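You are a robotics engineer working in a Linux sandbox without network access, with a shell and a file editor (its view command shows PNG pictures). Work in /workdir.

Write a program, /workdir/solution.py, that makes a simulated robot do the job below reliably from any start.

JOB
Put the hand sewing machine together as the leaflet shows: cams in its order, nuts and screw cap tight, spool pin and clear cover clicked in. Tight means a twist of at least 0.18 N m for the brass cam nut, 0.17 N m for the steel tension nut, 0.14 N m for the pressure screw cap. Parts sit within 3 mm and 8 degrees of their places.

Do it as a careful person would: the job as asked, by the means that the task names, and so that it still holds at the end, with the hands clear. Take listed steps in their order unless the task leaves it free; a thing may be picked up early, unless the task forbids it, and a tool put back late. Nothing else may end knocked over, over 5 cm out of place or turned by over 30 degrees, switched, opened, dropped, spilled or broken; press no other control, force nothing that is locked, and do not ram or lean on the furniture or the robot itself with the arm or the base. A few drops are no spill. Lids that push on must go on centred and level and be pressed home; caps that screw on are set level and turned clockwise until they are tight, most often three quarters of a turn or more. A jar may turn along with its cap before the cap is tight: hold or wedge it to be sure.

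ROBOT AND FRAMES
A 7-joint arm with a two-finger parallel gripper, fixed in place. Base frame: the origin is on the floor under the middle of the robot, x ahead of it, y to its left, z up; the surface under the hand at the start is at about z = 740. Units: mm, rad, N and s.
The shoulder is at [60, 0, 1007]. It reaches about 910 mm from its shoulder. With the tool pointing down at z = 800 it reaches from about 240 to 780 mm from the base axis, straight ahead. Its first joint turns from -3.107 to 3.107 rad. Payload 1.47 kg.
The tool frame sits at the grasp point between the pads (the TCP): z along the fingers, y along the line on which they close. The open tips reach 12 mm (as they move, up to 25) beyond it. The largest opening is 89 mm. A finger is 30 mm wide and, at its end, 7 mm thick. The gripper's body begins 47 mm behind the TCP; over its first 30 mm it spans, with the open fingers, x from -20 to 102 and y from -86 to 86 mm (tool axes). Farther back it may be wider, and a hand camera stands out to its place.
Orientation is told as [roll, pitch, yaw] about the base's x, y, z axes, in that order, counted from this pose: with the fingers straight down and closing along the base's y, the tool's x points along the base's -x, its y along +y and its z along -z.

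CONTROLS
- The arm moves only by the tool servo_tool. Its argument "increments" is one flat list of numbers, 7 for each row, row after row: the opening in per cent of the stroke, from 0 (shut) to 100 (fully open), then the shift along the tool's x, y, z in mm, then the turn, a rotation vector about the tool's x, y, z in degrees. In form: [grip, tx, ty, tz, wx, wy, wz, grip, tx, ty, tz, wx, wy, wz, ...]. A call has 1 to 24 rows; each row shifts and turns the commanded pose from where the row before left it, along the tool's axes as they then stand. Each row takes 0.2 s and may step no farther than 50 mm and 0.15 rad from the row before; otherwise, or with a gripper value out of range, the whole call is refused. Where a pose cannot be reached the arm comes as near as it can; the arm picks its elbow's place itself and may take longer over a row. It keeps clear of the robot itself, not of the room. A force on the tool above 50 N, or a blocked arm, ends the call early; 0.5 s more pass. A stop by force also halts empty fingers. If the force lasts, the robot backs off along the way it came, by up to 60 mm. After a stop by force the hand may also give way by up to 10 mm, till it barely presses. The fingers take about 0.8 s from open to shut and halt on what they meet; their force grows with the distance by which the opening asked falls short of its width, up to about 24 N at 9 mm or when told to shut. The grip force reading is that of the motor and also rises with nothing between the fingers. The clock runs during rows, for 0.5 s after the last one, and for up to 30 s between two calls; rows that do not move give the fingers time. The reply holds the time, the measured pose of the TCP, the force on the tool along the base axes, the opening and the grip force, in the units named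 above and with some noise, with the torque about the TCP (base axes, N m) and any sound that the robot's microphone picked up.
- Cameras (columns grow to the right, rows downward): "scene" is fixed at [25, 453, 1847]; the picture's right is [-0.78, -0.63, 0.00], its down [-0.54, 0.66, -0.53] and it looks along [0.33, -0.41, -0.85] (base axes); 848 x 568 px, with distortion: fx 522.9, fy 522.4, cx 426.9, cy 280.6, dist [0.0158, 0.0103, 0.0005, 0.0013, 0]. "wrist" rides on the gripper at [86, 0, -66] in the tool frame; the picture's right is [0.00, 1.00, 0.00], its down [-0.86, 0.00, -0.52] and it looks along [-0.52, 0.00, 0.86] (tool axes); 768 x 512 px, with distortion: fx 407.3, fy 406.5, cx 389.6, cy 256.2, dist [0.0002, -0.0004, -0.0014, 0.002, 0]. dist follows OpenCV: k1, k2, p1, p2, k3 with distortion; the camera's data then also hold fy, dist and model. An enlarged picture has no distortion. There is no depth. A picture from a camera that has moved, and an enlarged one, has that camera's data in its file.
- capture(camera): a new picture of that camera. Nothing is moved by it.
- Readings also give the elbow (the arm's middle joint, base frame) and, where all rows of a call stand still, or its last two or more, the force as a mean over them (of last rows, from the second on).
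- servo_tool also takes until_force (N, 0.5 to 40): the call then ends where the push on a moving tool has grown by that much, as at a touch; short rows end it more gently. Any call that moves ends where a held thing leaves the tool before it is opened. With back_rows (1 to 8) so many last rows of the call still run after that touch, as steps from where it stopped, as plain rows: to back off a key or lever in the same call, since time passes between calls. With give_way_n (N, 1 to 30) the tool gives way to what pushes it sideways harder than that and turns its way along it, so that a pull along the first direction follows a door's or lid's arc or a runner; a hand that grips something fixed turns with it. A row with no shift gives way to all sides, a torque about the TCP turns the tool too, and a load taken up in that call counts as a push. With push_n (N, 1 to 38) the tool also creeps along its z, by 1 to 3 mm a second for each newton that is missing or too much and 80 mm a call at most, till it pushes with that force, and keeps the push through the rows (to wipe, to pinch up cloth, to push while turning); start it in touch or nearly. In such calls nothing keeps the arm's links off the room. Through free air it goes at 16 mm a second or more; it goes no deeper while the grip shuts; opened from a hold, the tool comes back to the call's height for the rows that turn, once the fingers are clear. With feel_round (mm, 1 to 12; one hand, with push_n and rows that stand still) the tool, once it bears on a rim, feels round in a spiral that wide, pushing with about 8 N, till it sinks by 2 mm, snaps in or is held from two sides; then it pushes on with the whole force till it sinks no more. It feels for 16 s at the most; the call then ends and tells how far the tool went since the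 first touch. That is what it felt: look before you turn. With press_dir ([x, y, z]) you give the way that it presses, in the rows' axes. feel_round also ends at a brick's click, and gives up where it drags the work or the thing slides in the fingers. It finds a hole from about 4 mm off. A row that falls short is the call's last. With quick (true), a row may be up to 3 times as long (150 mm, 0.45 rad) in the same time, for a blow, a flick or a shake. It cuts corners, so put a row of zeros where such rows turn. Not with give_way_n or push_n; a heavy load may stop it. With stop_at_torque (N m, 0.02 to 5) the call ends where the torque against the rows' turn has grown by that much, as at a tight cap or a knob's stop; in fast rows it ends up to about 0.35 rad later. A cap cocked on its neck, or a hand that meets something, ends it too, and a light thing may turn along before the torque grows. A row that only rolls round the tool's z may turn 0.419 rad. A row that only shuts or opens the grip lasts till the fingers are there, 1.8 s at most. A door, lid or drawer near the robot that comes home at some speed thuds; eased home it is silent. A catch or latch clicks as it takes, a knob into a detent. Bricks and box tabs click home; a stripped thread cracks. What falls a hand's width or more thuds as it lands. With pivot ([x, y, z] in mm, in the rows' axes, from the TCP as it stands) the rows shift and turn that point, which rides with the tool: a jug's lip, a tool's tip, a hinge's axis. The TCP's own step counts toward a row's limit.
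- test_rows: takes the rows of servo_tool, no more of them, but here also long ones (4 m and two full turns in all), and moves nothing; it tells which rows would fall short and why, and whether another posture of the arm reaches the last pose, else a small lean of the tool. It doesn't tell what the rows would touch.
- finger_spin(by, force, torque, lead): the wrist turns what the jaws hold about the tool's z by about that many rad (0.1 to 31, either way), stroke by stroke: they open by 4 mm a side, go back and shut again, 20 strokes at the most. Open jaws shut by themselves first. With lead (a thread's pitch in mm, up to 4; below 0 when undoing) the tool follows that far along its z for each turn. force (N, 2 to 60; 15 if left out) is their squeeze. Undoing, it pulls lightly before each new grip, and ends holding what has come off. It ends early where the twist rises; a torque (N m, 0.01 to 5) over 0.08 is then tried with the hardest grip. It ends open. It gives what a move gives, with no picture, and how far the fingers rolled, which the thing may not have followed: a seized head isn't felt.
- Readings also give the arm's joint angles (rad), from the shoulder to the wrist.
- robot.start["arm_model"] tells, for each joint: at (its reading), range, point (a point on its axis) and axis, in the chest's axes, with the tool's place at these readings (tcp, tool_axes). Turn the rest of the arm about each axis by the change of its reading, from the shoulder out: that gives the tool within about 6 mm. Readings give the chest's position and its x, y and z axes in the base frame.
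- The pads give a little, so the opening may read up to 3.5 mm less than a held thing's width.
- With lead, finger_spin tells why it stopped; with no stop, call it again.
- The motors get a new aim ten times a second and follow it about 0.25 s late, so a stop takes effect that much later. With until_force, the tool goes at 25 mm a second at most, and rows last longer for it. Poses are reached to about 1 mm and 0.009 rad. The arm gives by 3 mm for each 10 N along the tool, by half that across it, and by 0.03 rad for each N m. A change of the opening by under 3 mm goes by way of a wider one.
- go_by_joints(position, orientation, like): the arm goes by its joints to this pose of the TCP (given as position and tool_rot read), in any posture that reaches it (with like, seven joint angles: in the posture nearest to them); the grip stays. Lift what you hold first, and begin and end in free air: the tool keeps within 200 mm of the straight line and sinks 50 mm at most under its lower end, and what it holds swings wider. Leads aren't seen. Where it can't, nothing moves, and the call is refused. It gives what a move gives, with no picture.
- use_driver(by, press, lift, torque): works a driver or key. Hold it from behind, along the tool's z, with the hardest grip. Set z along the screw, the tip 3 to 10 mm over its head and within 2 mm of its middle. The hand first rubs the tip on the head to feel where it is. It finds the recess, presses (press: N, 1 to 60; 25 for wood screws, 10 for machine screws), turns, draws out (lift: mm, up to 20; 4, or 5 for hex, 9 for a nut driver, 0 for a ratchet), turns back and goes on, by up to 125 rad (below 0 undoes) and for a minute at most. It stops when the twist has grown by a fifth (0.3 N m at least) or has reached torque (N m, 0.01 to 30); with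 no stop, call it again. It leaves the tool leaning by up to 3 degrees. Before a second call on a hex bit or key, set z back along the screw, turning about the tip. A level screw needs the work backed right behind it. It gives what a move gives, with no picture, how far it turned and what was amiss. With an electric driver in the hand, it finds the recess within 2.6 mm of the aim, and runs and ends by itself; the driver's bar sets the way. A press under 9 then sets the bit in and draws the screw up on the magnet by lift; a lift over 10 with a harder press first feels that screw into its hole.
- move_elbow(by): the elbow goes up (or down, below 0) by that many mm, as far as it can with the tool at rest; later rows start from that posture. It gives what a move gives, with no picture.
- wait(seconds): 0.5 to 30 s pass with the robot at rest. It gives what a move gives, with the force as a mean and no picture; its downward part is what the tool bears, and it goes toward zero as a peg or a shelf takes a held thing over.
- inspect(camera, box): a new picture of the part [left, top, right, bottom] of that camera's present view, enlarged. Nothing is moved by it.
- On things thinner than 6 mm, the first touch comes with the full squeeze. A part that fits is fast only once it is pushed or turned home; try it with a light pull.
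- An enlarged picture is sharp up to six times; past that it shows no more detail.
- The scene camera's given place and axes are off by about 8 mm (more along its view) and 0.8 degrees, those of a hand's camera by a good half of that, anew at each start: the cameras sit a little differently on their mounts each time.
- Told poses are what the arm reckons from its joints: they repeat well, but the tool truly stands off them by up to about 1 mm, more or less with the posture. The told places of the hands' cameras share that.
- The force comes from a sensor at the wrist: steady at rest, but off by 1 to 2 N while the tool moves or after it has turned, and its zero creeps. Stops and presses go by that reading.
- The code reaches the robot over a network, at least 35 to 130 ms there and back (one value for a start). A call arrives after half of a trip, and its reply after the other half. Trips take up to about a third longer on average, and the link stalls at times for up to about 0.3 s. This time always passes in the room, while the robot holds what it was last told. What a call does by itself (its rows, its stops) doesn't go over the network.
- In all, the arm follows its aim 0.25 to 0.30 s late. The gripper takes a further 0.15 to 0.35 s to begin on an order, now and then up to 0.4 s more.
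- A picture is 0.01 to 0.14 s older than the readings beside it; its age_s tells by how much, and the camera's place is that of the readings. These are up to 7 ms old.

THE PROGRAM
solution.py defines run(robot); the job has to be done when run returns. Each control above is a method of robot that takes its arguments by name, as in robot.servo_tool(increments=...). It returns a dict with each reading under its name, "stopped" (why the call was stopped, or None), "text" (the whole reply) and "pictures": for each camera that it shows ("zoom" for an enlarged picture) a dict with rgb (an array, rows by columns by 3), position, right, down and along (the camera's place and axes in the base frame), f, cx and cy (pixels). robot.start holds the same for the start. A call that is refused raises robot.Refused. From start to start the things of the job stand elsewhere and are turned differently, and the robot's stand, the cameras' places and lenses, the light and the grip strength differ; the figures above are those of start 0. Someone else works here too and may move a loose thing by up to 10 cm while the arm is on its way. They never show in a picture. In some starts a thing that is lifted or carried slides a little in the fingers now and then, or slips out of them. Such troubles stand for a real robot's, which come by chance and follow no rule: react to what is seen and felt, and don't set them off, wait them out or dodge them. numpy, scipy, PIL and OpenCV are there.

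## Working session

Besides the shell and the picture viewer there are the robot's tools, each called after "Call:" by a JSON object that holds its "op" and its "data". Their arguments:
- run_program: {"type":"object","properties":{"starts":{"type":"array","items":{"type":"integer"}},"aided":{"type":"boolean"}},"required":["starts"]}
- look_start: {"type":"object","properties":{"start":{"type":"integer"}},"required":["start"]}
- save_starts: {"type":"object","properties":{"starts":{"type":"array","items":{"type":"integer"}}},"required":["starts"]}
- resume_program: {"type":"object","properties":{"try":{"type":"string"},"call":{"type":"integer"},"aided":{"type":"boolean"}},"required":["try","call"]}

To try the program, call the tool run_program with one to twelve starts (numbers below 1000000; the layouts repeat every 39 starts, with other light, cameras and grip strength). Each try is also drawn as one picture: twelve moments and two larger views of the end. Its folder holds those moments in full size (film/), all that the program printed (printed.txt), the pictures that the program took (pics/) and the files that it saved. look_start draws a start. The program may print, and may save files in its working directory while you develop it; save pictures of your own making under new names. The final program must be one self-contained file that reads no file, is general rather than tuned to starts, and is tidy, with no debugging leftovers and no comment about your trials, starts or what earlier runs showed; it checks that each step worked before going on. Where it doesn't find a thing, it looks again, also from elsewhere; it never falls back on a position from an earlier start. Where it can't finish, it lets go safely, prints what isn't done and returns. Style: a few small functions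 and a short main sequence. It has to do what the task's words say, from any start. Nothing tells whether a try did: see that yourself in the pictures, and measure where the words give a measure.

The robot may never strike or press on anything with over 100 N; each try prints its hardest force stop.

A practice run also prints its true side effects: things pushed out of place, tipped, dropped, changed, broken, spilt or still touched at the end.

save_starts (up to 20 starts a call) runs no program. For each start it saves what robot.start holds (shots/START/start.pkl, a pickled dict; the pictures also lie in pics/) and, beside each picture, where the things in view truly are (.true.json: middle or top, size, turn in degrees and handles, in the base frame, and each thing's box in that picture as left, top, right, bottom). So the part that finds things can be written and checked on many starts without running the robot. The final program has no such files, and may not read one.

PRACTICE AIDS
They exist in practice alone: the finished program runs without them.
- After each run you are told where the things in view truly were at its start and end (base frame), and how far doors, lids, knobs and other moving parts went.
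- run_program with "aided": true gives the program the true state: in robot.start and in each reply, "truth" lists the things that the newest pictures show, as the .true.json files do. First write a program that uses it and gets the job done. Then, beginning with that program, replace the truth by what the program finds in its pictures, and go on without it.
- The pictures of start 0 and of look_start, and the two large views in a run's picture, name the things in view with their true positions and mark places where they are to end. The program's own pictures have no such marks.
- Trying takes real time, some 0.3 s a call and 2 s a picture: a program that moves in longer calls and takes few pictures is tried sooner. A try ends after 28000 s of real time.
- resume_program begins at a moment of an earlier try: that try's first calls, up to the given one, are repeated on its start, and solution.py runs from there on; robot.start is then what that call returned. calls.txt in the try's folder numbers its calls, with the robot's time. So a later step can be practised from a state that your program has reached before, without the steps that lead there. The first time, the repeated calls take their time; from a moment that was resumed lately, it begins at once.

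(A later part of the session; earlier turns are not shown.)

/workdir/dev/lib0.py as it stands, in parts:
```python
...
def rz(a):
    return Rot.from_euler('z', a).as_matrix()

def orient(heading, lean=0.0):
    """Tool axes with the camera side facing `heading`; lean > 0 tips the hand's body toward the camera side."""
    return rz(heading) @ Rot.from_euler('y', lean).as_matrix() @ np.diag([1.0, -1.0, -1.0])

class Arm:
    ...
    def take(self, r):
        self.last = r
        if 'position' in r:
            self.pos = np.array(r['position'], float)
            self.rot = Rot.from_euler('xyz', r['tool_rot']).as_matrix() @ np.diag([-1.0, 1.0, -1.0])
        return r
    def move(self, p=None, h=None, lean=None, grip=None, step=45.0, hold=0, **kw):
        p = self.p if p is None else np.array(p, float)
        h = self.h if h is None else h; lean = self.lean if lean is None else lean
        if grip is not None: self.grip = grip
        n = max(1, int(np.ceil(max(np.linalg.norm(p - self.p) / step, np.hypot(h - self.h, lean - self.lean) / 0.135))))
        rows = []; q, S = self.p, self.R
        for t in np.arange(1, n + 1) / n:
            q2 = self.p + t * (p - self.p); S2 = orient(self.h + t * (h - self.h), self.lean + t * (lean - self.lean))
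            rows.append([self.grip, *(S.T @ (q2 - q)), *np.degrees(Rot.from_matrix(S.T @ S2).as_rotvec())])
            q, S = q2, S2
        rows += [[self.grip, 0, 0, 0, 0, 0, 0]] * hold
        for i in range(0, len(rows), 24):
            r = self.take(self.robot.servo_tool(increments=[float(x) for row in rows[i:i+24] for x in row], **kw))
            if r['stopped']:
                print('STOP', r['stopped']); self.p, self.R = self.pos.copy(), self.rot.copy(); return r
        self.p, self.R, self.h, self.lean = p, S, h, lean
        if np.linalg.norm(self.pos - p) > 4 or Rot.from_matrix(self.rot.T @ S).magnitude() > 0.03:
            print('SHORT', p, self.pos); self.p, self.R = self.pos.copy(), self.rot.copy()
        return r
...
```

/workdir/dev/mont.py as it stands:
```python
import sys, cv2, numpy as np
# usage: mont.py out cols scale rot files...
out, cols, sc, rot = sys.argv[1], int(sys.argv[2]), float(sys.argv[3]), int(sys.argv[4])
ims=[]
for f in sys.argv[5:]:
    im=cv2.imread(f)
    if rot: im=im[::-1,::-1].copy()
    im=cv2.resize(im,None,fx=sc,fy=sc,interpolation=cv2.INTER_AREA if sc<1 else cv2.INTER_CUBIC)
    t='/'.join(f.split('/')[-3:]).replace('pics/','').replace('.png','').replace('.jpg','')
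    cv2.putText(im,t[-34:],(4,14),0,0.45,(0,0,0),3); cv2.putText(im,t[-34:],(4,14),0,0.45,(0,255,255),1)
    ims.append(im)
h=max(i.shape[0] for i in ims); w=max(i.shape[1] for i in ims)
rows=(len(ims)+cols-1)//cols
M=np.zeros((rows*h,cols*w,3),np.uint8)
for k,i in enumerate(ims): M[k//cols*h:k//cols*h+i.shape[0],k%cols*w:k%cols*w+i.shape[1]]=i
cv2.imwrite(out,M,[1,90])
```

View /workdir/v/a.jpg

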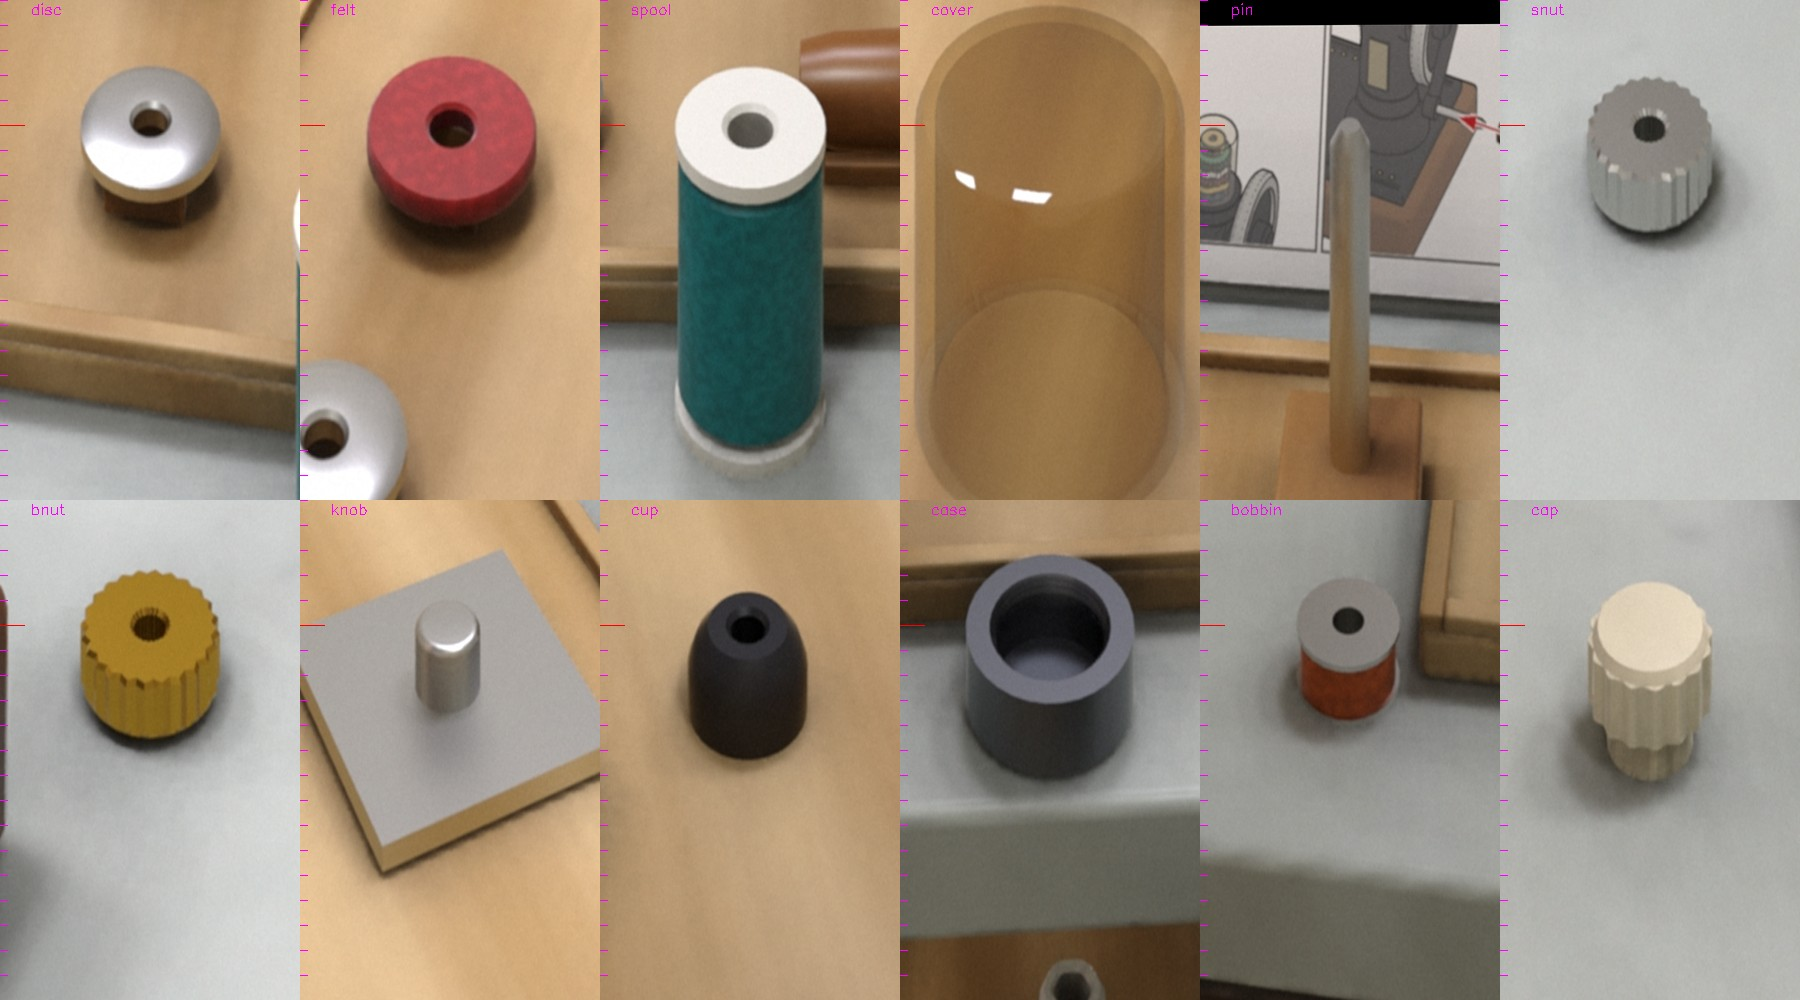

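```bash
cd /workdir; cat > dev/exp1.py <<'EOF'
O=np.array([485.636,-66.155,740]); A=rz(-1.5706); MY=-1.5706
W=lambda *q: O+A@np.array(q,float)
def tip(w): return -29.8+np.sqrt(55**2-(w/2-8.5)**2)
def pct(w): return float(np.clip(w/0.888,0,100))
def brief(a,tag):
    r=a.last; t=[l for l in r['text'].split('\n')[8:] if not l.startswith(('chest','joints allow','elbow','stops so'))]
    print(tag,'t',r['time_s'],'d',(a.pos-a.goal).round(1),'F',r['wrist_force'],'T',r['wrist_torque'],'w',r['gripper_width'],r['grip_force'],'|',' / '.join(t)[:230].replace('the force on the tool changed by as much as was asked; the commanded pose now lies on the row\'s line, as far along as the tool got','touch'))
def pick(a,xy,zfoot,w,ztip,h,lean=0,xa=0,gap=12):
    """ztip: height of the pad's lower edge over the foot on the part's axis"""
    R=orient(h,lean); foot=np.array([*xy,zfoot],float)
    p=foot+[0,0,ztip]-R@[xa,0,tip(w)]
    a.goal=p
    a.move([a.p[0],a.p[1],1110]); a.move([p[0],p[1],1110],h,lean,grip=pct(w+gap))
    a.move(p+[0,0,70]); a.move(p+[0,0,10],step=20); a.move(p,step=4,until_force=5); brief(a,' down')
    a.move(grip=0,hold=1); brief(a,' shut')
    a.off=a.rot.T@(foot-a.pos)
    a.move(a.p+[0,0,30],step=15); a.move([a.p[0],a.p[1],1110]); brief(a,' lifted')
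    a.w=w
def over(a,foot,h,lean,dz):
    R=orient(h,lean); a.goal=foot-R@a.off
    a.move([a.goal[0],a.goal[1],1110],h,lean); a.move(a.goal+[0,0,dz+15]); a.move(a.goal+[0,0,dz],step=8,hold=2); brief(a,' over')
    a.robot.inspect(camera='wrist',box=[240,290,540,490])
def lower(a,dz,f=4,step=2):
    a.move(a.goal+[0,0,dz],step=step,until_force=f); brief(a,' lower')
def feel(a,push=8,r=3):
    kw={}
    if abs(a.lean)>.01: kw['press_dir']=[float(v) for v in a.R.T@[0,0,-1]]
    a.take(a.robot.servo_tool(increments=[a.grip,0,0,0,0,0,0]*3,push_n=push,feel_round=r,**kw)); a.p=a.pos.copy(); brief(a,' feel')
def release(a,extra=6):
    a.move(grip=pct(a.w+extra),hold=3); brief(a,' open')
    a.move(a.p+[0,0,20],step=10); a.move(a.p+[0,0,60])
    a.robot.inspect(camera='wrist',box=[240,170,540,370])
def run(robot):
    a = Arm(robot); L=0.35
    print('case'); pick(a,(272,218),740,33.5,7,1.57-.0,L,6)
    over(a,W(-132.7,-4,40),1.571,L,24); lower(a,13); release(a,4)
    print('bobbin'); pick(a,(288,344),740,20.5,5.5,1.57,L,6)
    over(a,W(-132.7,-4,43),1.571,L,20); lower(a,9.5); release(a,4)
    print('plate'); pick(a,(519,198),749,12.5,10,1.571,L,6)
    over(a,W(-132.7,-4,54.7),1.571,L,10); lower(a,-1); release(a)
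    for k,(n,xy,z,yaw) in enumerate([('blue',(455,282),749,-90),('yellow',(401,386),740,176),('red',(274,57),740,40),('white',(668,129),740,-24),('green',(391,282),749,-90)]):
        h=np.radians({'blue':90,'yellow':86,'red':-50,'white':-24,'green':0}[n])
        print(n); pick(a,xy,z,39,1.5,h)
        over(a,W(120.3,0,224+8*k),-1.571,0,58-8*k); lower(a,-1); release(a)
EOF
cat dev/lib0.py dev/exp1.py | sed "s/print('STOP', r\['stopped'\]); //" > solution.py
```

```text
(no output)
```

Call:
{"op": "run_program", "data": {"starts": [0]}}

```text
start 0: the program ran to its end; ended at 223 s after 138 calls; force stops 0; side effects: sm case on the floor; picture: runs/008_start0/film.png
truly, at the start (base frame, mm): bobbin case middle [272.0, 218.0, 747.0], turned 106.0 degrees; orange bobbin middle [288.0, 344.0, 746.0], turned 146.0 degrees; bobbin cover plate middle [519.0, 198.0, 758.0], turned -90.0 degrees; blue stitch cam middle [455.0, 282.0, 753.0], turned -90.0 degrees; yellow stitch cam middle [401.0, 386.0, 744.0], turned 176.0 degrees; red stitch cam middle [274.0, 57.0, 744.0], turned 40.0 degrees; white stitch cam middle [668.0, 129.0, 744.0], turned -24.0 degrees; green stitch cam middle [391.0, 282.0, 753.0], turned -90.0 degrees; tension disc middle [327.0, -398.0, 758.0], turned -90.0 degrees; tension disc middle [391.0, -398.0, 758.0], turned -90.0 degrees; spring cup middle [401.0, 228.0, 757.0], turned -7.0 degrees; red spool felt middle [455.0, -398.0, 758.0], turned -90.0 degrees; teal thread spool middle [273.0, -446.0, 768.0], turned 131.0 degrees; wooden crank handle middle [327.0, -482.0, 761.0], turned 91.0 degrees; brass cam nut middle [624.0, -260.0, 747.0], turned 11.0 degrees; clear cam cover middle [455.0, -482.0, 779.0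], turned -90.0 degrees
truly, at the end (base frame, mm): bobbin cover plate middle [481.0, 66.0, 803.0], turned -90.0 degrees; blue stitch cam middle [485.0, -187.0, 969.0], turned 92.0 degrees; yellow stitch cam middle [485.0, -187.0, 977.0], turned 0.0 degrees; red stitch cam middle [485.0, -187.0, 1006.0], turned -45.0 degrees; white stitch cam middle [486.0, -187.0, 1014.0], turned -90.0 degrees; green stitch cam middle [486.0, -180.0, 1022.0], turned -179.0 degrees; tension disc middle [327.0, -398.0, 758.0], turned -90.0 degrees; tension disc middle [391.0, -398.0, 758.0], turned -90.0 degrees; spring cup middle [397.0, 230.0, 760.0], turned -146.0 degrees; red spool felt middle [455.0, -398.0, 758.0], turned -90.0 degrees; teal thread spool middle [273.0, -446.0, 768.0], turned 131.0 degrees; wooden crank handle middle [327.0, -482.0, 761.0], turned 91.0 degrees; brass cam nut middle [624.0, -260.0, 747.0], turned 11.0 degrees; clear cam cover middle [455.0, -482.0, 779.0], turned -90.0 degrees; steel tension nut middle [535.0, -575.0, 747.0], turned -6.0 degrees; pressure screw cap middle [485.0, 378.0, 752.0], turned -171.0 degrees
 -0.1] T [0.01, 0.04, 0.0] w 41.1 23.7 | stopped in row 2: touch
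 open t 145.2 d [0.9 0.9 1.1] F [0.4, -0.3, 0.1] T [0.04, 0.06, 0.0] w 45.1 0.1 | joint angles: [0.03, -0.033, -0.436, 1.984, -0.014, 1.192, 1.175]
red
 down t 155.4 d [1.4 2.7 1.2] F [0.3, -0.2, 0.1] T [0.02, 0.04, 0.0] w 51.1 0.1 | 
 shut t 157.4 d [1.4 2.6 1.3] F [0.2, -0.1, 0.3] T [0.01, 0.02, -0.01] w 41.1 23.5 | joint angles: [0.279, -0.372, -0.017, 3.114, -0.009, 0.398, 1.15]
 lifted t 160.5 d [  0.8   1.4 345.8] F [0.2, 0.0, -0.2] T [0.01, 0.03, -0.01] w 41.1 24.1 | 
 over t 165.5 d [ 0.3  1.1 42. ] F [-0.9, 0.2, -0.6] T [-0.04, -0.12, -0.01] w 41.1 24.0 | joint angles: [-0.007, -0.042, -0.391, 1.848, -0.016, 1.339, 1.18]
 lower t 167.4 d [ 0.1  0.9 35.4] F [-1.3, 0.2, 0.0] T [-0.03, -0.05, 0.0] w 41.1 24.4 | stopped in row 6: touch
 open t 168.9 d [ 0.1  0.9 35.5] F [-0.4, 0.2, -0.2] T [-0.03, -0.07, 0.0] w 45.1 0.1 | joint angles: [-0.009, -0.051, -0.389, 1.878, -0.016, 1.307, 1.18]
white
 down t 179.6 d [ 2.6 -1.1  1. ] F [-0.4, 0.3, -0.5] T [-0.05, -0.07, 0.0] w 51.1 0.1 | 
 shut t 181.6 d [ 2.5 -1.1  1.2] F [-0.4, 0.0, -0.2] T [0.0, -0.05, -0.01] w 41.1 24.0 | joint angles: [0.248, 0.761, -0.052, 1.538, 0.047, 0.841, 0.604]
 lifted t 184.8 d [  0.4  -1.  346.2] F [-0.9, -0.3, 0.0] T [0.04, -0.13, -0.01] w 41.1 24.2 | 
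 over t 190.1 d [-0.4 -0.1 34.5] F [-2.0, 1.1, -1.1] T [-0.17, -0.29, 0.0] w 41.1 23.9 | joint angles: [-0.049, -0.056, -0.36, 1.866, -0.019, 1.323, 1.173]
 lower t 192.5 d [ 0.1 -0.1 22. ] F [-0.4, 0.4, 0.4] T [-0.04, -0.05, 0.0] w 41.1 23.6 | stopped in row 8: touch
 open t 194.0 d [ 0.2 -0.2 22.1] F [0.1, -0.2, -0.1] T [0.03, 0.02, -0.01] w 45.1 0.1 | joint angles: [-0.052, -0.045, -0.361, 1.887, -0.01, 1.299, 1.157]
green
 down t 206.2 d [-1.3  1.   2.8] F [-0.7, 1.8, 2.1] T [-0.04, -0.05, 0.0] w 50.7 0.1 | 
 shut t 208.2 d [-1.   0.2  1.4] F [-0.3, 0.2, 0.2] T [-0.04, -0.01, 0.0] w 41.1 24.1 | joint angles: [0.476, 0.239, 0.223, 2.382, -0.108, 0.525, 0.789]
 lifted t 211.4 d [ -0.6  -0.6 336. ] F [0.3, 0.0, -0.7] T [0.02, 0.03, 0.0] w 41.1 24.0 | 
 over t 217.0 d [-0.3  0.1 26.2] F [-1.9, 1.4, -1.6] T [-0.21, -0.28, 0.0] w 41.1 23.5 | joint angles: [-0.086, -0.056, -0.316, 1.864, -0.017, 1.33, 1.171]
 lower t 218.9 d [ 0.1 -0.2 21.7] F [-0.1, -0.3, 0.6] T [0.05, 0.0, 0.0] w 41.1 23.5 | stopped in row 6: touch
 open t 220.4 d [ 0.1 -0.1 21.7] F [0.2, -0.1, -0.2] T [0.01, 0.02, 0.0] w 45.1 0.0 | joint angles: [-0.087, -0.054, -0.314, 1.874, -0.017, 1.318, 1.178]
```

```bash
cd /workdir; sed -i "s/'chest','joints allow'/'chest','joint'/" dev/exp1.py; sed 's/| joint angles.*//' runs/008_start0/printed.txt | head -40 | cut -c1-170;  python3 dev/mont.py v/a.jpg 4 0.6 0 runs/008_start0/pics/*_zoom.png
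```

```text
case
 down t 13.9 d [ 0.2 -0.1  3.9] F [0.0, -0.1, 1.1] T [0.02, -0.04, 0.01] w 45.1 0.0 | stopped in row 3: touch
 shut t 15.0 d [1.2 0.9 4.9] F [2.9, 1.2, 1.3] T [0.03, -0.04, -0.18] w 37.4 23.9 | 
 lifted t 18.1 d [ 2.000e-01 -5.000e-01  3.381e+02] F [0.1, 0.2, -0.1] T [-0.03, 0.01, -0.02] w 0.0 18.3 | heard: thud
 over t 23.4 d [-0.7 -0.5 23.6] F [-0.1, -0.1, 0.2] T [0.02, -0.01, 0.01] w 0.0 18.2 
 lower t 25.4 d [-0.8 -0.1 12.9] F [0.1, 0.0, -0.3] T [-0.02, 0.02, 0.0] w 0.0 18.3 | 
 open t 27.4 d [-0.9 -0.2 12.8] F [0.0, 0.4, -0.1] T [-0.06, -0.01, 0.01] w 38.1 0.1 
bobbin
 down t 39.7 d [-0.   0.6  0.6] F [0.1, -0.2, -0.1] T [0.03, 0.01, -0.01] w 32.9 0.1 | 
 shut t 41.4 d [0.1 0.8 1. ] F [0.0, -0.1, 1.3] T [0.05, -0.06, 0.01] w 20.4 23.9 
 lifted t 44.5 d [2.000e-01 4.000e-01 3.383e+02] F [0.6, -0.6, 0.0] T [0.08, 0.08, -0.04] w 20.4 23.9 | 
 over t 51.8 d [-1.5 -0.1 19.9] F [-0.1, -0.2, 0.1] T [0.03, -0.02, 0.0] w 20.4 23.6 
 lower t 53.7 d [-1.  -0.1  9.4] F [-0.1, -0.2, 0.0] T [0.03, -0.01, 0.01] w 20.4 23.5 | 
 open t 55.8 d [-1.  -0.1  9.4] F [0.2, -0.6, 0.1] T [0.09, 0.03, -0.01] w 24.4 0.0 
plate
 down t 67.3 d [-0.6  0.2  0.2] F [0.5, -0.4, 0.2] T [0.07, 0.08, -0.03] w 24.4 0.1 | 
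 shut t 68.8 d [-0.7  0.4  0.2] F [-0.5, -0.3, 0.2] T [0.03, -0.02, 0.01] w 12.9 23.9 
 lifted t 72.0 d [-4.000e-01 -1.000e-01  3.249e+02] F [0.4, -0.9, -0.5] T [0.12, 0.06, -0.03] w 12.9 23.9 | 
 over t 76.8 d [-1.1 -0.  10.9] F [0.5, -0.1, -0.1] T [0.04, 0.07, -0.04] w 12.9 23.9 
 lower t 78.9 d [-0.4 -0.7  4.3] F [1.6, 0.5, -0.9] T [-0.07, -0.07, 0.02] w 12.9 23.8 | stopped in row 6: touch
 open t 80.4 d [-0.9  0.2  4.3] F [0.3, 0.1, 0.4] T [0.02, 0.04, -0.02] w 18.5 0.0 
blue
 down t 92.0 d [-1.3  0.7  1.1] F [0.0, -0.5, -0.1] T [0.07, 0.0, 0.0] w 51.1 0.1 | 
 shut t 94.2 d [-1.3  0.8  1.5] F [-0.1, -0.5, 0.1] T [0.06, -0.01, 0.0] w 41.1 24.4 
 lifted t 97.4 d [-4.000e-01 -1.000e-01  3.353e+02] F [0.0, 0.1, -0.6] T [-0.03, -0.01, 0.01] w 41.1 24.3 | 
 over t 105.5 d [-0.7  0.4 58. ] F [-0.1, 0.1, 0.1] T [-0.01, -0.01, -0.01] w 41.1 24.3 
 lower t 109.0 d [-0.8 -1.  36.6] F [-0.6, -1.6, 0.6] T [0.03, 0.06, -0.01] w 41.1 23.2 | stopped in row 13: touch
 open t 110.4 d [-1.3  0.7 36.8] F [0.4, 0.2, -0.2] T [-0.02, 0.06, 0.0] w 45.1 0.1 
yellow
 down t 123.6 d [ 0.1  0.5 -0.7] F [0.1, 0.0, -0.2] T [0.0, 0.01, 0.0] w 51.1 0.0 | 
 shut t 125.3 d [ 0.1  0.5 -0.4] F [0.2, 0.4, -0.2] T [-0.06, 0.02, -0.01] w 41.1 23.6 
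 lifted t 128.4 d [ -0.7   1.4 343.7] F [0.2, -0.4, -0.6] T [0.05, 0.03, -0.01] w 41.1 23.9 | 
 over t 136.5 d [-0.1  0.9 50.4] F [-0.3, 0.0, -0.1] T [0.0, -0.04, 0.0] w 41.1 23.5 
 lower t 143.7 d [-0.2  0.2  1.2] F [0.3, -0.1, -0.1] T [0.01, 0.04, 0.0] w 41.1 23.7 | stopped in row 2: touch
 open t 145.2 d [0.9 0.9 1.1] F [0.4, -0.3, 0.1] T [0.04, 0.06, 0.0] w 45.1 0.1 
red
 down t 155.4 d [1.4 2.7 1.2] F [0.3, -0.2, 0.1] T [0.02, 0.04, 0.0] w 51.1 0.1 | 
 shut t 157.4 d [1.4 2.6 1.3] F [0.2, -0.1, 0.3] T [0.01, 0.02, -0.01] w 41.1 23.5 
 lifted t 160.5 d [  0.8   1.4 345.8] F [0.2, 0.0, -0.2] T [0.01, 0.03, -0.01] w 41.1 24.1 | 
 over t 165.5 d [ 0.3  1.1 42. ] F [-0.9, 0.2, -0.6] T [-0.04, -0.12, -0.01] w 41.1 24.0 
```

View /workdir/v/a.jpg

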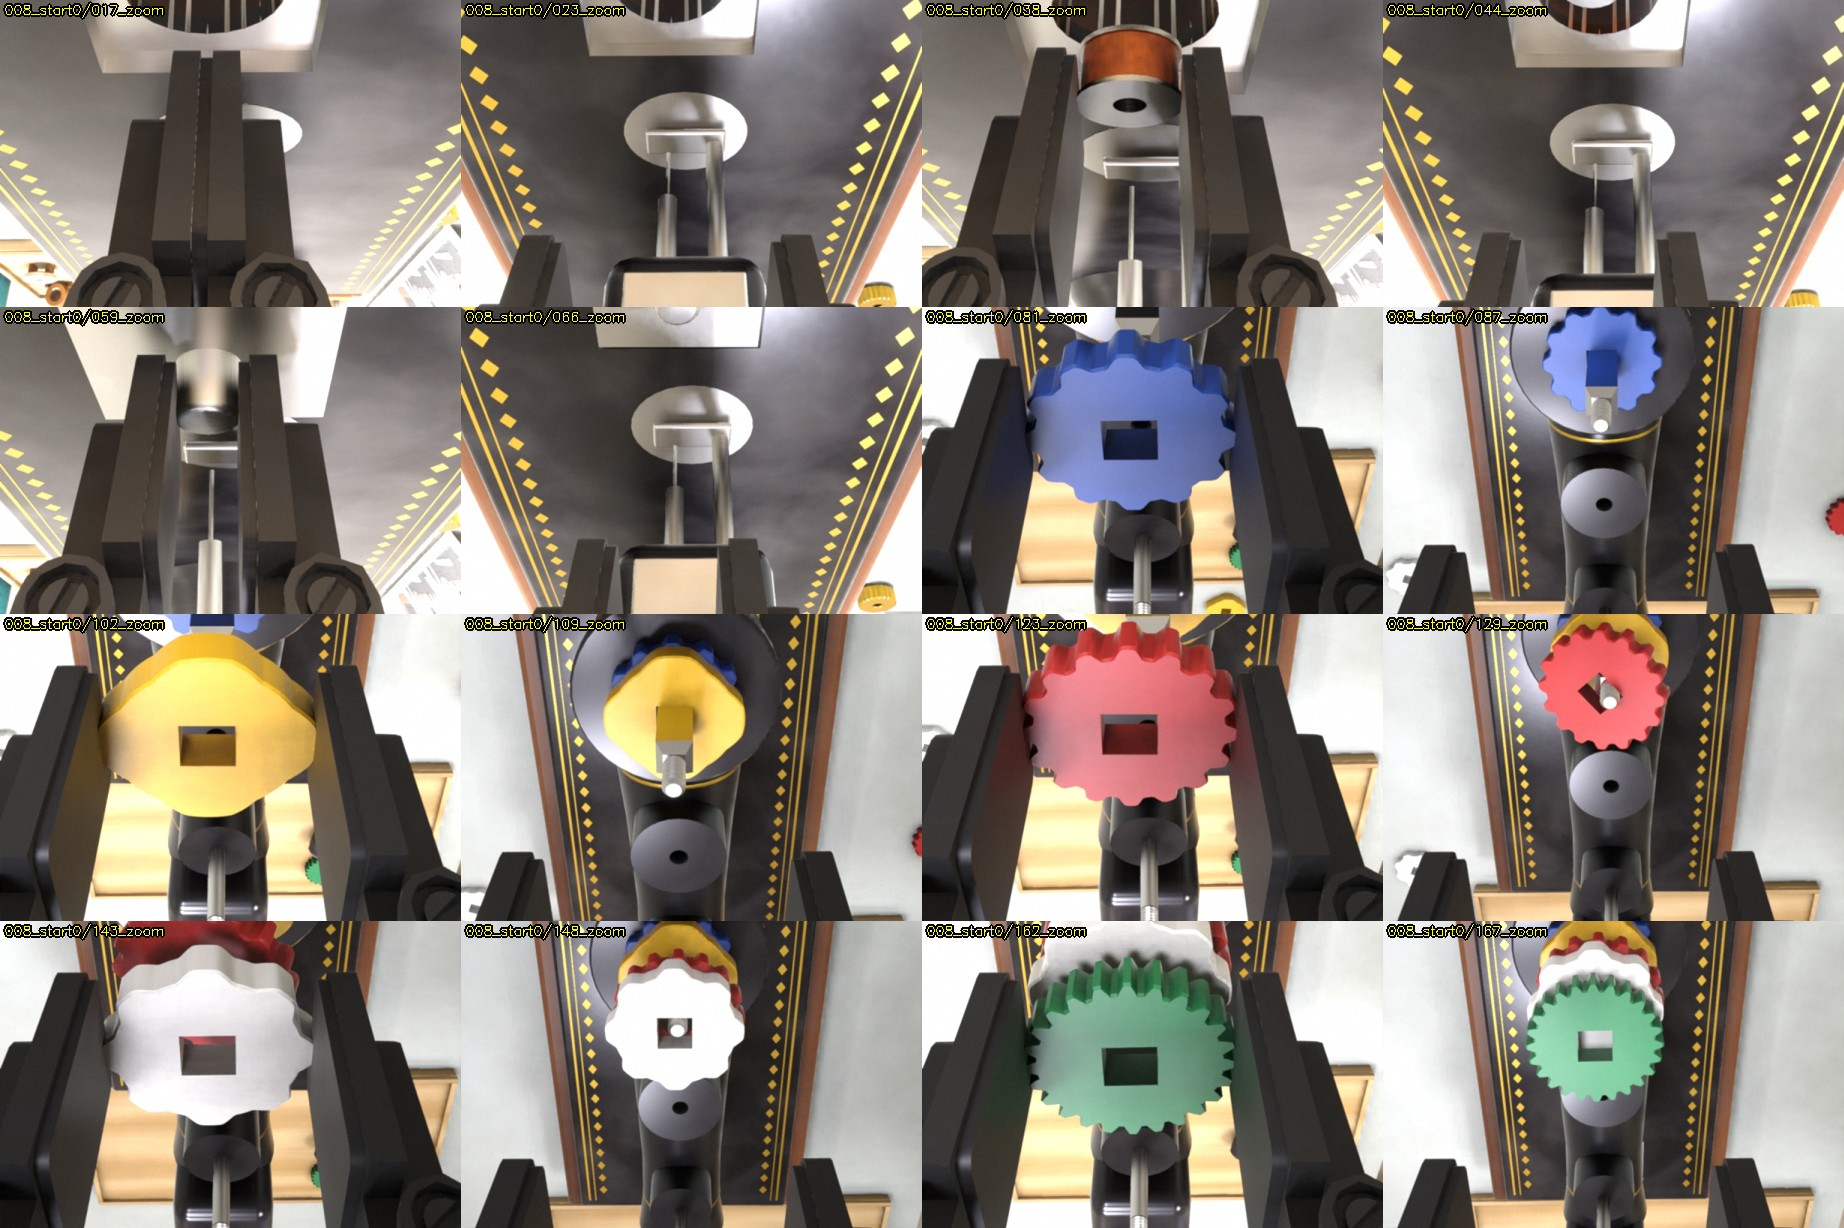

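```bash
cd /workdir; cat > dev/lib1.py <<'EOF'
import numpy as np, cv2
from scipy.spatial.transform import Rotation as Rot
np.set_printoptions(suppress=True, precision=2)
def rz(a):
    return Rot.from_euler('z', a).as_matrix()

def orient(heading, lean=0.0):
    return rz(heading) @ Rot.from_euler('y', lean).as_matrix() @ np.diag([1.0, -1.0, -1.0])

class Arm:
    def __init__(self, robot):
        self.robot = robot
        self.take(robot.start)
        self.grip = 0.0 if self.last['grip_force'] > 10 else min(self.last['gripper_width'] / 0.888, 100.0)
        self.h = np.arctan2(self.pos[1], self.pos[0] - 60) - self.last['joint angles'][6]
        self.sync()
    def sync(self):
        self.p, self.R = self.pos.copy(), self.rot.copy()
        h = np.arctan2(self.R[0, 1], -self.R[1, 1])
        self.h = h + 2 * np.pi * np.round((self.h - h) / (2 * np.pi))
        self.lean = float(np.arcsin(-self.R[2, 0]))
    def take(self, r):
        self.last = r
        self.pos = np.array(r['position'], float)
        self.rot = Rot.from_euler('xyz', r['tool_rot']).as_matrix() @ np.diag([-1.0, 1.0, -1.0])
        return r
    def move(self, p=None, h=None, lean=None, grip=None, step=45.0, hold=0, **kw):
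        p = self.p if p is None else np.array(p, float)
        h = self.h if h is None else h; lean = self.lean if lean is None else lean
        if grip is not None: self.grip = grip
        n = max(1, int(np.ceil(max(np.linalg.norm(p - self.p) / step, np.hypot(h - self.h, lean - self.lean) / 0.135))))
        rows = []; q, S = self.p, self.R
        for t in np.arange(1, n + 1) / n:
            q2 = self.p + t * (p - self.p); S2 = orient(self.h + t * (h - self.h), self.lean + t * (lean - self.lean))
            rows.append([self.grip, *(S.T @ (q2 - q)), *np.degrees(Rot.from_matrix(S.T @ S2).as_rotvec())])
            q, S = q2, S2
        rows += [[self.grip, 0, 0, 0, 0, 0, 0]] * hold
        for i in range(0, len(rows), 24):
            r = self.take(self.robot.servo_tool(increments=[float(x) for row in rows[i:i+24] for x in row], **kw))
            if r['stopped']: break
        if r['stopped'] and "row's line" in r['stopped'] and 'give_way_n' not in kw:
            d = (p - self.p) / np.linalg.norm(p - self.p); self.p = self.p + d * ((self.pos - self.p) @ d); self.R = S
        elif r['stopped'] or np.linalg.norm(self.pos - p) > 4 or 'push_n' in kw or 'give_way_n' in kw:
            self.sync()
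        else:
            self.p, self.R, self.h, self.lean = p, S, h, lean
        return r
    def settle(self, p, tol=0.3, tries=4):
        for i in range(tries):
            e = p - self.pos; w = Rot.from_matrix(self.rot.T @ orient(self.h, self.lean)).as_rotvec()
            if np.linalg.norm(e[:2]) < tol and abs(e[2]) < 1: break
            k = 1.0 if i == 0 else 0.7
            w = w * (np.abs(w) > 0.004)
            self.take(self.robot.servo_tool(increments=[self.grip, *map(float, self.R.T @ e * k), *map(float, np.degrees(w * k))] + [self.grip, 0, 0, 0, 0, 0, 0]))
        self.p = np.array(p, float)
        return i
EOF
python3 - <<'EOF'
s=open('/workdir/dev/exp1.py').read()
s=s[:s.index('def run(robot)')]
s=s.replace("a.move(p+[0,0,10],step=20); a.move(p,step=4,until_force=5)","a.move(p+[0,0,10+tall],step=20); a.settle(p+[0,0,10+tall],0.4); a.move(p,step=4,until_force=5)").replace("xa=0,gap=12)","xa=0,gap=10,tall=0)")
s=s.replace("a.move(a.goal+[0,0,dz],step=8,hold=2); brief(a,' over')","a.move(a.goal+[0,0,dz],step=8); n=a.settle(a.goal+[0,0,dz]); brief(a,f' over{n}')")
s=s.replace("a.p=a.pos.copy(); brief(a,' feel')","a.sync(); brief(a,' feel')").replace("box=[240,290,540,490]","box=[234,250,534,450]").replace("box=[240,170,540,370]","box=[234,130,534,330]")
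s=s.replace("[:230]","[:330]")
open('/workdir/dev/exp1.py','w').write(s)
EOF
cat > dev/exp2.py <<'EOF'
def spin(a,torque,lead=1.0):
    for i in range(3):
        r=a.take(a.robot.finger_spin(by=25,force=20,torque=torque,lead=lead)); a.sync(); brief(a,' spin'); print('   ',r['tool_rot'],r['stopped'])
        a.grip=pct(r['gripper_width'])
        if 'twist' in r['text'] or 'tight' in r['text']: break
def run(robot):
    a = Arm(robot); L=0.35
    print('case'); pick(a,(272,218.3),740,33.5,7,0,L,6)
    over(a,W(-132.7,-4,40),1.571,L,24); lower(a,13); release(a,4)
    print('bobbin'); pick(a,(288,344),740,20.5,5.5,1.57,L,6)
    over(a,W(-132.7,-4,43),1.571,L,20); lower(a,9.5); release(a,4)
    print('plate'); pick(a,(519.3,198),749,12.5,10,1.571,L,6)
    over(a,W(-132.7,-4,54.7),1.571,L,10); lower(a,-1,8); release(a)
    for k,(n,xy,z,yaw) in enumerate([('blue',(455,282),749,-90),('yellow',(401.3,386),740,176),('red',(274.5,57),740,40),('white',(668,128.7),740,-24),('green',(391,282),749,-90)]):
        h=np.radians({'blue':90,'yellow':86,'red':-50,'white':-24,'green':90}[n])
        print(n); pick(a,xy,z,41,1.5,h)
        over(a,W(120.3+[0,1,0,1.5,0][k],[0,0,1,0,0][k],224+8*k),-1.571,0,58-8*k)
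        if k==0: lower(a,-1,12)
        elif k in (1,2): lower(a,-1,3); feel(a); 
        elif k==3: a.move(a.goal+[0,0,-1],step=2,until_force=12,give_way_n=1); brief(a,' giveway')
        else: lower(a,-1,12)
        release(a)
    print('brass'); pick(a,(624,-260),740,27,3,-0.3)
    over(a,W(120.3,0,264),-1.571,0,17); lower(a,-1,3); feel(a); spin(a,0.25); release(a)
EOF
cat dev/lib1.py dev/exp1.py dev/exp2.py > solution.py
```

```text
(no output)
```

Call:
{"op": "run_program", "data": {"starts": [0]}}

```text
start 0: the program ran to its end; ended at 502 s after 221 calls; force stops 0; side effects: none; picture: runs/009_start0/film.png
truly, at the start (base frame, mm): bobbin case middle [272.0, 218.0, 747.0], turned 106.0 degrees; orange bobbin middle [288.0, 344.0, 746.0], turned 146.0 degrees; bobbin cover plate middle [519.0, 198.0, 758.0], turned -90.0 degrees; blue stitch cam middle [455.0, 282.0, 753.0], turned -90.0 degrees; yellow stitch cam middle [401.0, 386.0, 744.0], turned 176.0 degrees; red stitch cam middle [274.0, 57.0, 744.0], turned 40.0 degrees; white stitch cam middle [668.0, 129.0, 744.0], turned -24.0 degrees; green stitch cam middle [391.0, 282.0, 753.0], turned -90.0 degrees; tension disc middle [327.0, -398.0, 758.0], turned -90.0 degrees; tension disc middle [391.0, -398.0, 758.0], turned -90.0 degrees; spring cup middle [401.0, 228.0, 757.0], turned -7.0 degrees; red spool felt middle [455.0, -398.0, 758.0], turned -90.0 degrees; teal thread spool middle [273.0, -446.0, 768.0], turned 131.0 degrees; wooden crank handle middle [327.0, -482.0, 761.0], turned 91.0 degrees; brass cam nut middle [624.0, -260.0, 747.0], turned 11.0 degrees; clear cam cover middle [455.0, -482.0, 779.0], turned -90.0 degrees
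truly, at the end (base frame, mm): bobbin cover plate middle [481.0, 66.0, 803.0], turned -90.0 degrees; blue stitch cam middle [485.0, -187.0, 969.0], turned 90.0 degrees; yellow stitch cam middle [345.0, 392.0, 744.0], turned 176.0 degrees; red stitch cam middle [485.0, -187.0, 977.0], turned -1.0 degrees; white stitch cam middle [485.0, -187.0, 985.0], turned -91.0 degrees; green stitch cam middle [485.0, -187.0, 993.0], turned 89.0 degrees; tension disc middle [327.0, -398.0, 758.0], turned -90.0 degrees; tension disc middle [391.0, -398.0, 758.0], turned -90.0 degrees; spring cup middle [401.0, 228.0, 757.0], turned -7.0 degrees; red spool felt middle [455.0, -398.0, 758.0], turned -90.0 degrees; teal thread spool middle [273.0, -446.0, 768.0], turned 131.0 degrees; wooden crank handle middle [327.0, -482.0, 761.0], turned 91.0 degrees; brass cam nut middle [485.0, -187.0, 1011.0], turned -62.0 degrees; clear cam cover middle [455.0, -482.0, 779.0], turned -90.0 degrees; steel tension nut middle [535.0, -575.0, 747.0], turned -6.0 degrees; pressure screw cap middle [485.0, 378.0, 752.0], turned -171.0 degrees
w 47.4 0.0 | 
white
 down t 241.9 d [ 0.4 -0.5  0.5] F [-0.2, -0.5, -0.2] T [0.06, -0.04, 0.0] w 51.1 0.0 | 
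 shut t 243.6 d [ 0.5 -0.5  0.9] F [0.0, -0.3, 0.5] T [0.04, -0.01, 0.0] w 41.1 24.1 | 
 lifted t 246.8 d [ -0.7   0.  344.9] F [-0.3, -0.3, 0.0] T [0.05, -0.03, 0.02] w 41.1 24.1 | 
 over3 t 255.9 d [ 0.2  0.2 34.2] F [-1.4, 0.9, -1.0] T [-0.15, -0.21, -0.01] w 41.1 24.2 | 
 giveway t 260.4 d [-0.7  0.7 -0.5] F [-0.2, 0.1, 0.0] T [0.04, -0.03, 0.0] w 41.1 24.0 | 
 open t 261.8 d [-0.6  0.7 -0.5] F [0.0, -0.4, -0.1] T [0.07, -0.01, 0.0] w 47.4 0.0 | 
green
 down t 278.1 d [-0.2 -0.5 -0.4] F [0.3, -0.2, 0.0] T [0.02, 0.05, 0.01] w 51.1 0.0 | 
 shut t 280.4 d [-0.2 -0.4 -0.2] F [0.3, 0.2, -0.2] T [-0.03, 0.04, 0.0] w 41.1 23.8 | 
 lifted t 283.5 d [  0.6  -1.3 335. ] F [0.4, -0.4, -0.7] T [0.06, 0.06, -0.01] w 41.1 24.0 | 
 over3 t 294.3 d [-0.2  0.2 25.7] F [-0.1, 0.0, -0.2] T [0.0, -0.01, 0.0] w 41.1 24.2 | 
 lower t 297.9 d [-0.5 -0.1 -0.7] F [0.1, -0.8, -0.9] T [0.06, 0.02, 0.0] w 41.1 23.6 | 
 open t 299.6 d [-0.5 -0.1 -0.5] F [0.2, -0.5, -0.5] T [0.07, 0.02, 0.0] w 47.4 0.1 | 
brass
 down t 315.4 d [0.1 0.2 0.4] F [-0.4, -0.1, 0.2] T [0.02, -0.06, 0.0] w 37.4 0.0 | 
 shut t 317.1 d [0.1 0.3 0.5] F [0.0, -0.2, 0.8] T [0.04, 0.0, 0.0] w 27.4 23.3 | 
 lifted t 320.3 d [ -0.7  -0.3 342.4] F [0.3, -0.4, -0.2] T [0.06, 0.06, 0.01] w 27.4 23.2 | 
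 over3 t 329.4 d [-0.1 -0.9 16.5] F [-1.6, 1.0, -1.4] T [-0.16, -0.23, 0.0] w 27.4 23.8 | 
 lower t 331.1 d [-0.2 -0.9 11.3] F [-0.9, 0.3, 0.4] T [-0.03, 0.01, 0.0] w 27.4 24.5 | stopped in row 5: touch
 feel t 337.2 d [-0.4 -0.4  6.1] F [-0.4, -0.2, 0.9] T [0.03, 0.02, -0.09] w 26.6 23.8 | the tool went since the first touch: [-0.4, 0.6, -5.2] / stopped in row 3: it sank and bears again, or is held from two sides; the commanded pose is now the measured one
 spin t 399.5 d [-0.6 -0.9  4.9] F [-3.9, 2.0, -2.8] T [-0.3, -0.57, -0.01] w 40.3 0.1 | fingers rolled: 17.104 / strokes: 6
    [0.018, 0.014, 0.164] None
 spin t 460.6 d [-1.1 -0.6  3.8] F [-4.2, 1.9, -2.6] T [-0.28, -0.62, -0.01] w 40.3 0.0 | fingers rolled: 15.708 / strokes: 6
    [0.014, 0.007, 0.166] None
 spin t 497.8 d [-0.6 -0.9  6. ] F [0.5, -0.5, 0.7] T [0.07, 0.06, -0.01] w 40.0 0.1 | fingers rolled: 5.288 / strokes: 4 / stopped: the twist at the wrist rose to the torque asked for
    [0.002, -0.021, 2.025] the twist at the wrist rose to the torque asked for
 open t 499.8 d [-0.6 -0.9  5.9] F [0.3, -0.3, 0.4] T [0.04, 0.04, -0.01] w 32.9 0.0 |
```

```bash
cd /workdir; grep -v 'lifted' runs/009_start0/printed.txt | head -40 | cut -c1-300;  python3 dev/mont.py v/a.jpg 5 0.5 0 runs/009_start0/pics/*_zoom.png
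```

```text
case
 down t 15.3 d [-0.4  0.5 -0.1] F [0.2, 0.1, 0.4] T [-0.01, 0.02, 0.0] w 44.0 0.0 | 
 shut t 16.7 d [-0.4  0.5 -0. ] F [-0.2, 0.1, 0.8] T [-0.03, -0.03, 0.0] w 32.6 23.9 | 
 over3 t 30.3 d [ 0.4  0.  24.2] F [-1.1, 1.9, -1.3] T [-0.32, -0.15, 0.04] w 32.6 24.5 | 
 lower t 32.3 d [ 0.1  0.  13.4] F [-0.3, -0.5, -0.5] T [0.06, -0.04, 0.02] w 32.6 24.3 | 
 open t 34.1 d [ 0.  -0.1 13.2] F [-0.5, -0.5, -0.3] T [0.05, 0.02, 0.0] w 37.4 0.1 | 
bobbin
 down t 49.1 d [-0.3 -0.4  2. ] F [-0.1, -0.2, 3.9] T [-0.11, -0.06, -0.01] w 30.7 0.0 | 
 shut t 50.8 d [0.8 0.1 2.1] F [1.5, -1.3, 5.4] T [-0.04, 0.07, -0.01] w 20.4 23.8 | 
 over1 t 62.0 d [-0.2  0.2 19.5] F [0.2, 0.1, -0.1] T [-0.01, 0.03, -0.01] w 20.4 23.6 | 
 lower t 64.0 d [0.4 0.2 9.1] F [0.2, -0.2, -0.1] T [0.02, 0.02, 0.0] w 20.4 24.1 | 
 open t 66.0 d [0.4 0.2 9.1] F [0.0, -0.8, -0.2] T [0.1, -0.01, 0.0] w 24.4 0.0 | 
plate
 down t 80.8 d [-0.5  0.3 -0.7] F [0.1, 0.5, 0.5] T [-0.04, 0.01, 0.0] w 22.6 0.0 | 
 shut t 82.2 d [-0.3  0.4  0.7] F [-0.2, 0.4, -0.2] T [-0.06, -0.06, 0.01] w 12.9 23.3 | 
 over3 t 94.4 d [-0.6 -0.2 10.3] F [0.0, 0.3, -0.6] T [-0.03, 0.0, 0.0] w 12.9 23.4 | 
 lower t 96.4 d [-0.3  0.  -0.5] F [0.1, 0.0, 0.1] T [0.02, 0.0, 0.0] w 12.9 24.0 | 
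 open t 98.3 d [-0.3  0.  -0.6] F [0.2, -0.2, 0.2] T [0.03, 0.03, -0.01] w 18.5 0.2 | 
blue
 down t 112.7 d [-0.5  0.3  0.4] F [-0.1, 0.3, 0.3] T [-0.05, -0.02, 0.01] w 51.1 0.1 | 
 shut t 114.7 d [-0.3  0.4  0.4] F [-0.2, 0.0, 0.1] T [-0.01, -0.03, 0.0] w 41.1 23.5 | 
 over3 t 129.8 d [ 0.9 -0.1 58. ] F [-0.3, 0.4, -0.1] T [-0.06, -0.05, 0.0] w 41.1 23.1 | 
 lower t 137.2 d [-0.5 -0.2  0.9] F [-5.2, -0.9, 5.9] T [0.08, 0.1, 0.01] w 41.1 23.7 | 
 open t 139.3 d [-0.6 -0.1  0.9] F [-0.3, -0.4, 0.3] T [0.06, -0.05, 0.0] w 47.4 0.1 | 
yellow
 down t 156.6 d [-0.5 -0.2  0.5] F [-0.2, 0.3, -0.2] T [-0.05, -0.03, 0.0] w 51.1 0.0 | 
 shut t 158.7 d [-0.5 -0.2  0.6] F [0.0, 0.1, -0.1] T [-0.01, 0.0, 0.01] w 0.0 19.2 | 
 over3 t 173.8 d [ 1.2 -0.2 50.1] F [-0.3, 0.2, 0.1] T [-0.02, -0.04, 0.0] w 0.0 19.5 | 
 lower t 175.8 d [ 1.  -0.3 42.9] F [0.2, -0.4, 0.2] T [0.07, 0.04, 0.0] w 0.0 19.2 | stopped in row 6: touch
 feel t 193.1 d [ 3.9  4.2 42.6] F [-3.4, 3.2, 7.9] T [0.08, 0.08, -0.03] w 0.0 20.3 | the tool went since the first touch: [2.8, 4.3, 0.0]
 open t 194.9 d [ 4.1  2.2 39. ] F [0.2, 0.1, -0.6] T [-0.02, 0.02, 0.0] w 47.4 0.0 | 
red
 down t 207.3 d [ 0.6 -0.2  0.3] F [0.2, 0.1, 0.3] T [-0.01, 0.03, 0.0] w 51.1 0.1 | 
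 shut t 209.3 d [ 0.7 -0.2  0.4] F [0.2, 0.0, -0.1] T [0.0, 0.02, 0.0] w 41.1 24.0 | 
 over3 t 221.3 d [-0.1  0.5 42.2] F [-1.0, 0.7, -1.6] T [-0.11, -0.15, -0.01] w 41.1 23.3 | 
 lower t 224.4 d [ 0.2  0.2 23. ] F [-0.7, 0.2, 0.5] T [-0.03, -0.03, 0.0] w 41.1 23.6 | stopped in row 12: touch
 feel t 228.5 d [-1.5 -0.  -7. ] F [-0.4, 0.0, 1.2] T [-0.03, -0.03, 0.0] w 41.1 23.6 | the tool went since the first touch: [-0.7, 0.2, -27.9] / stopped in row 3: it sank and bears again, or is held from two sides; the commanded pose is now the measured one
 open t 230.0 d [-1.5 -0.  -7. ] F [-0.4, 0.1, 0.5] T [-0.02, -0.06, 0.01] w 47.4 0.0 | 
white
 down t 241.9 d [ 0.4 -0.5  0.5] F [-0.2, -0.5, -0.2] T [0.06, -0.04, 0.0] w 51.1 0.0 | 
```

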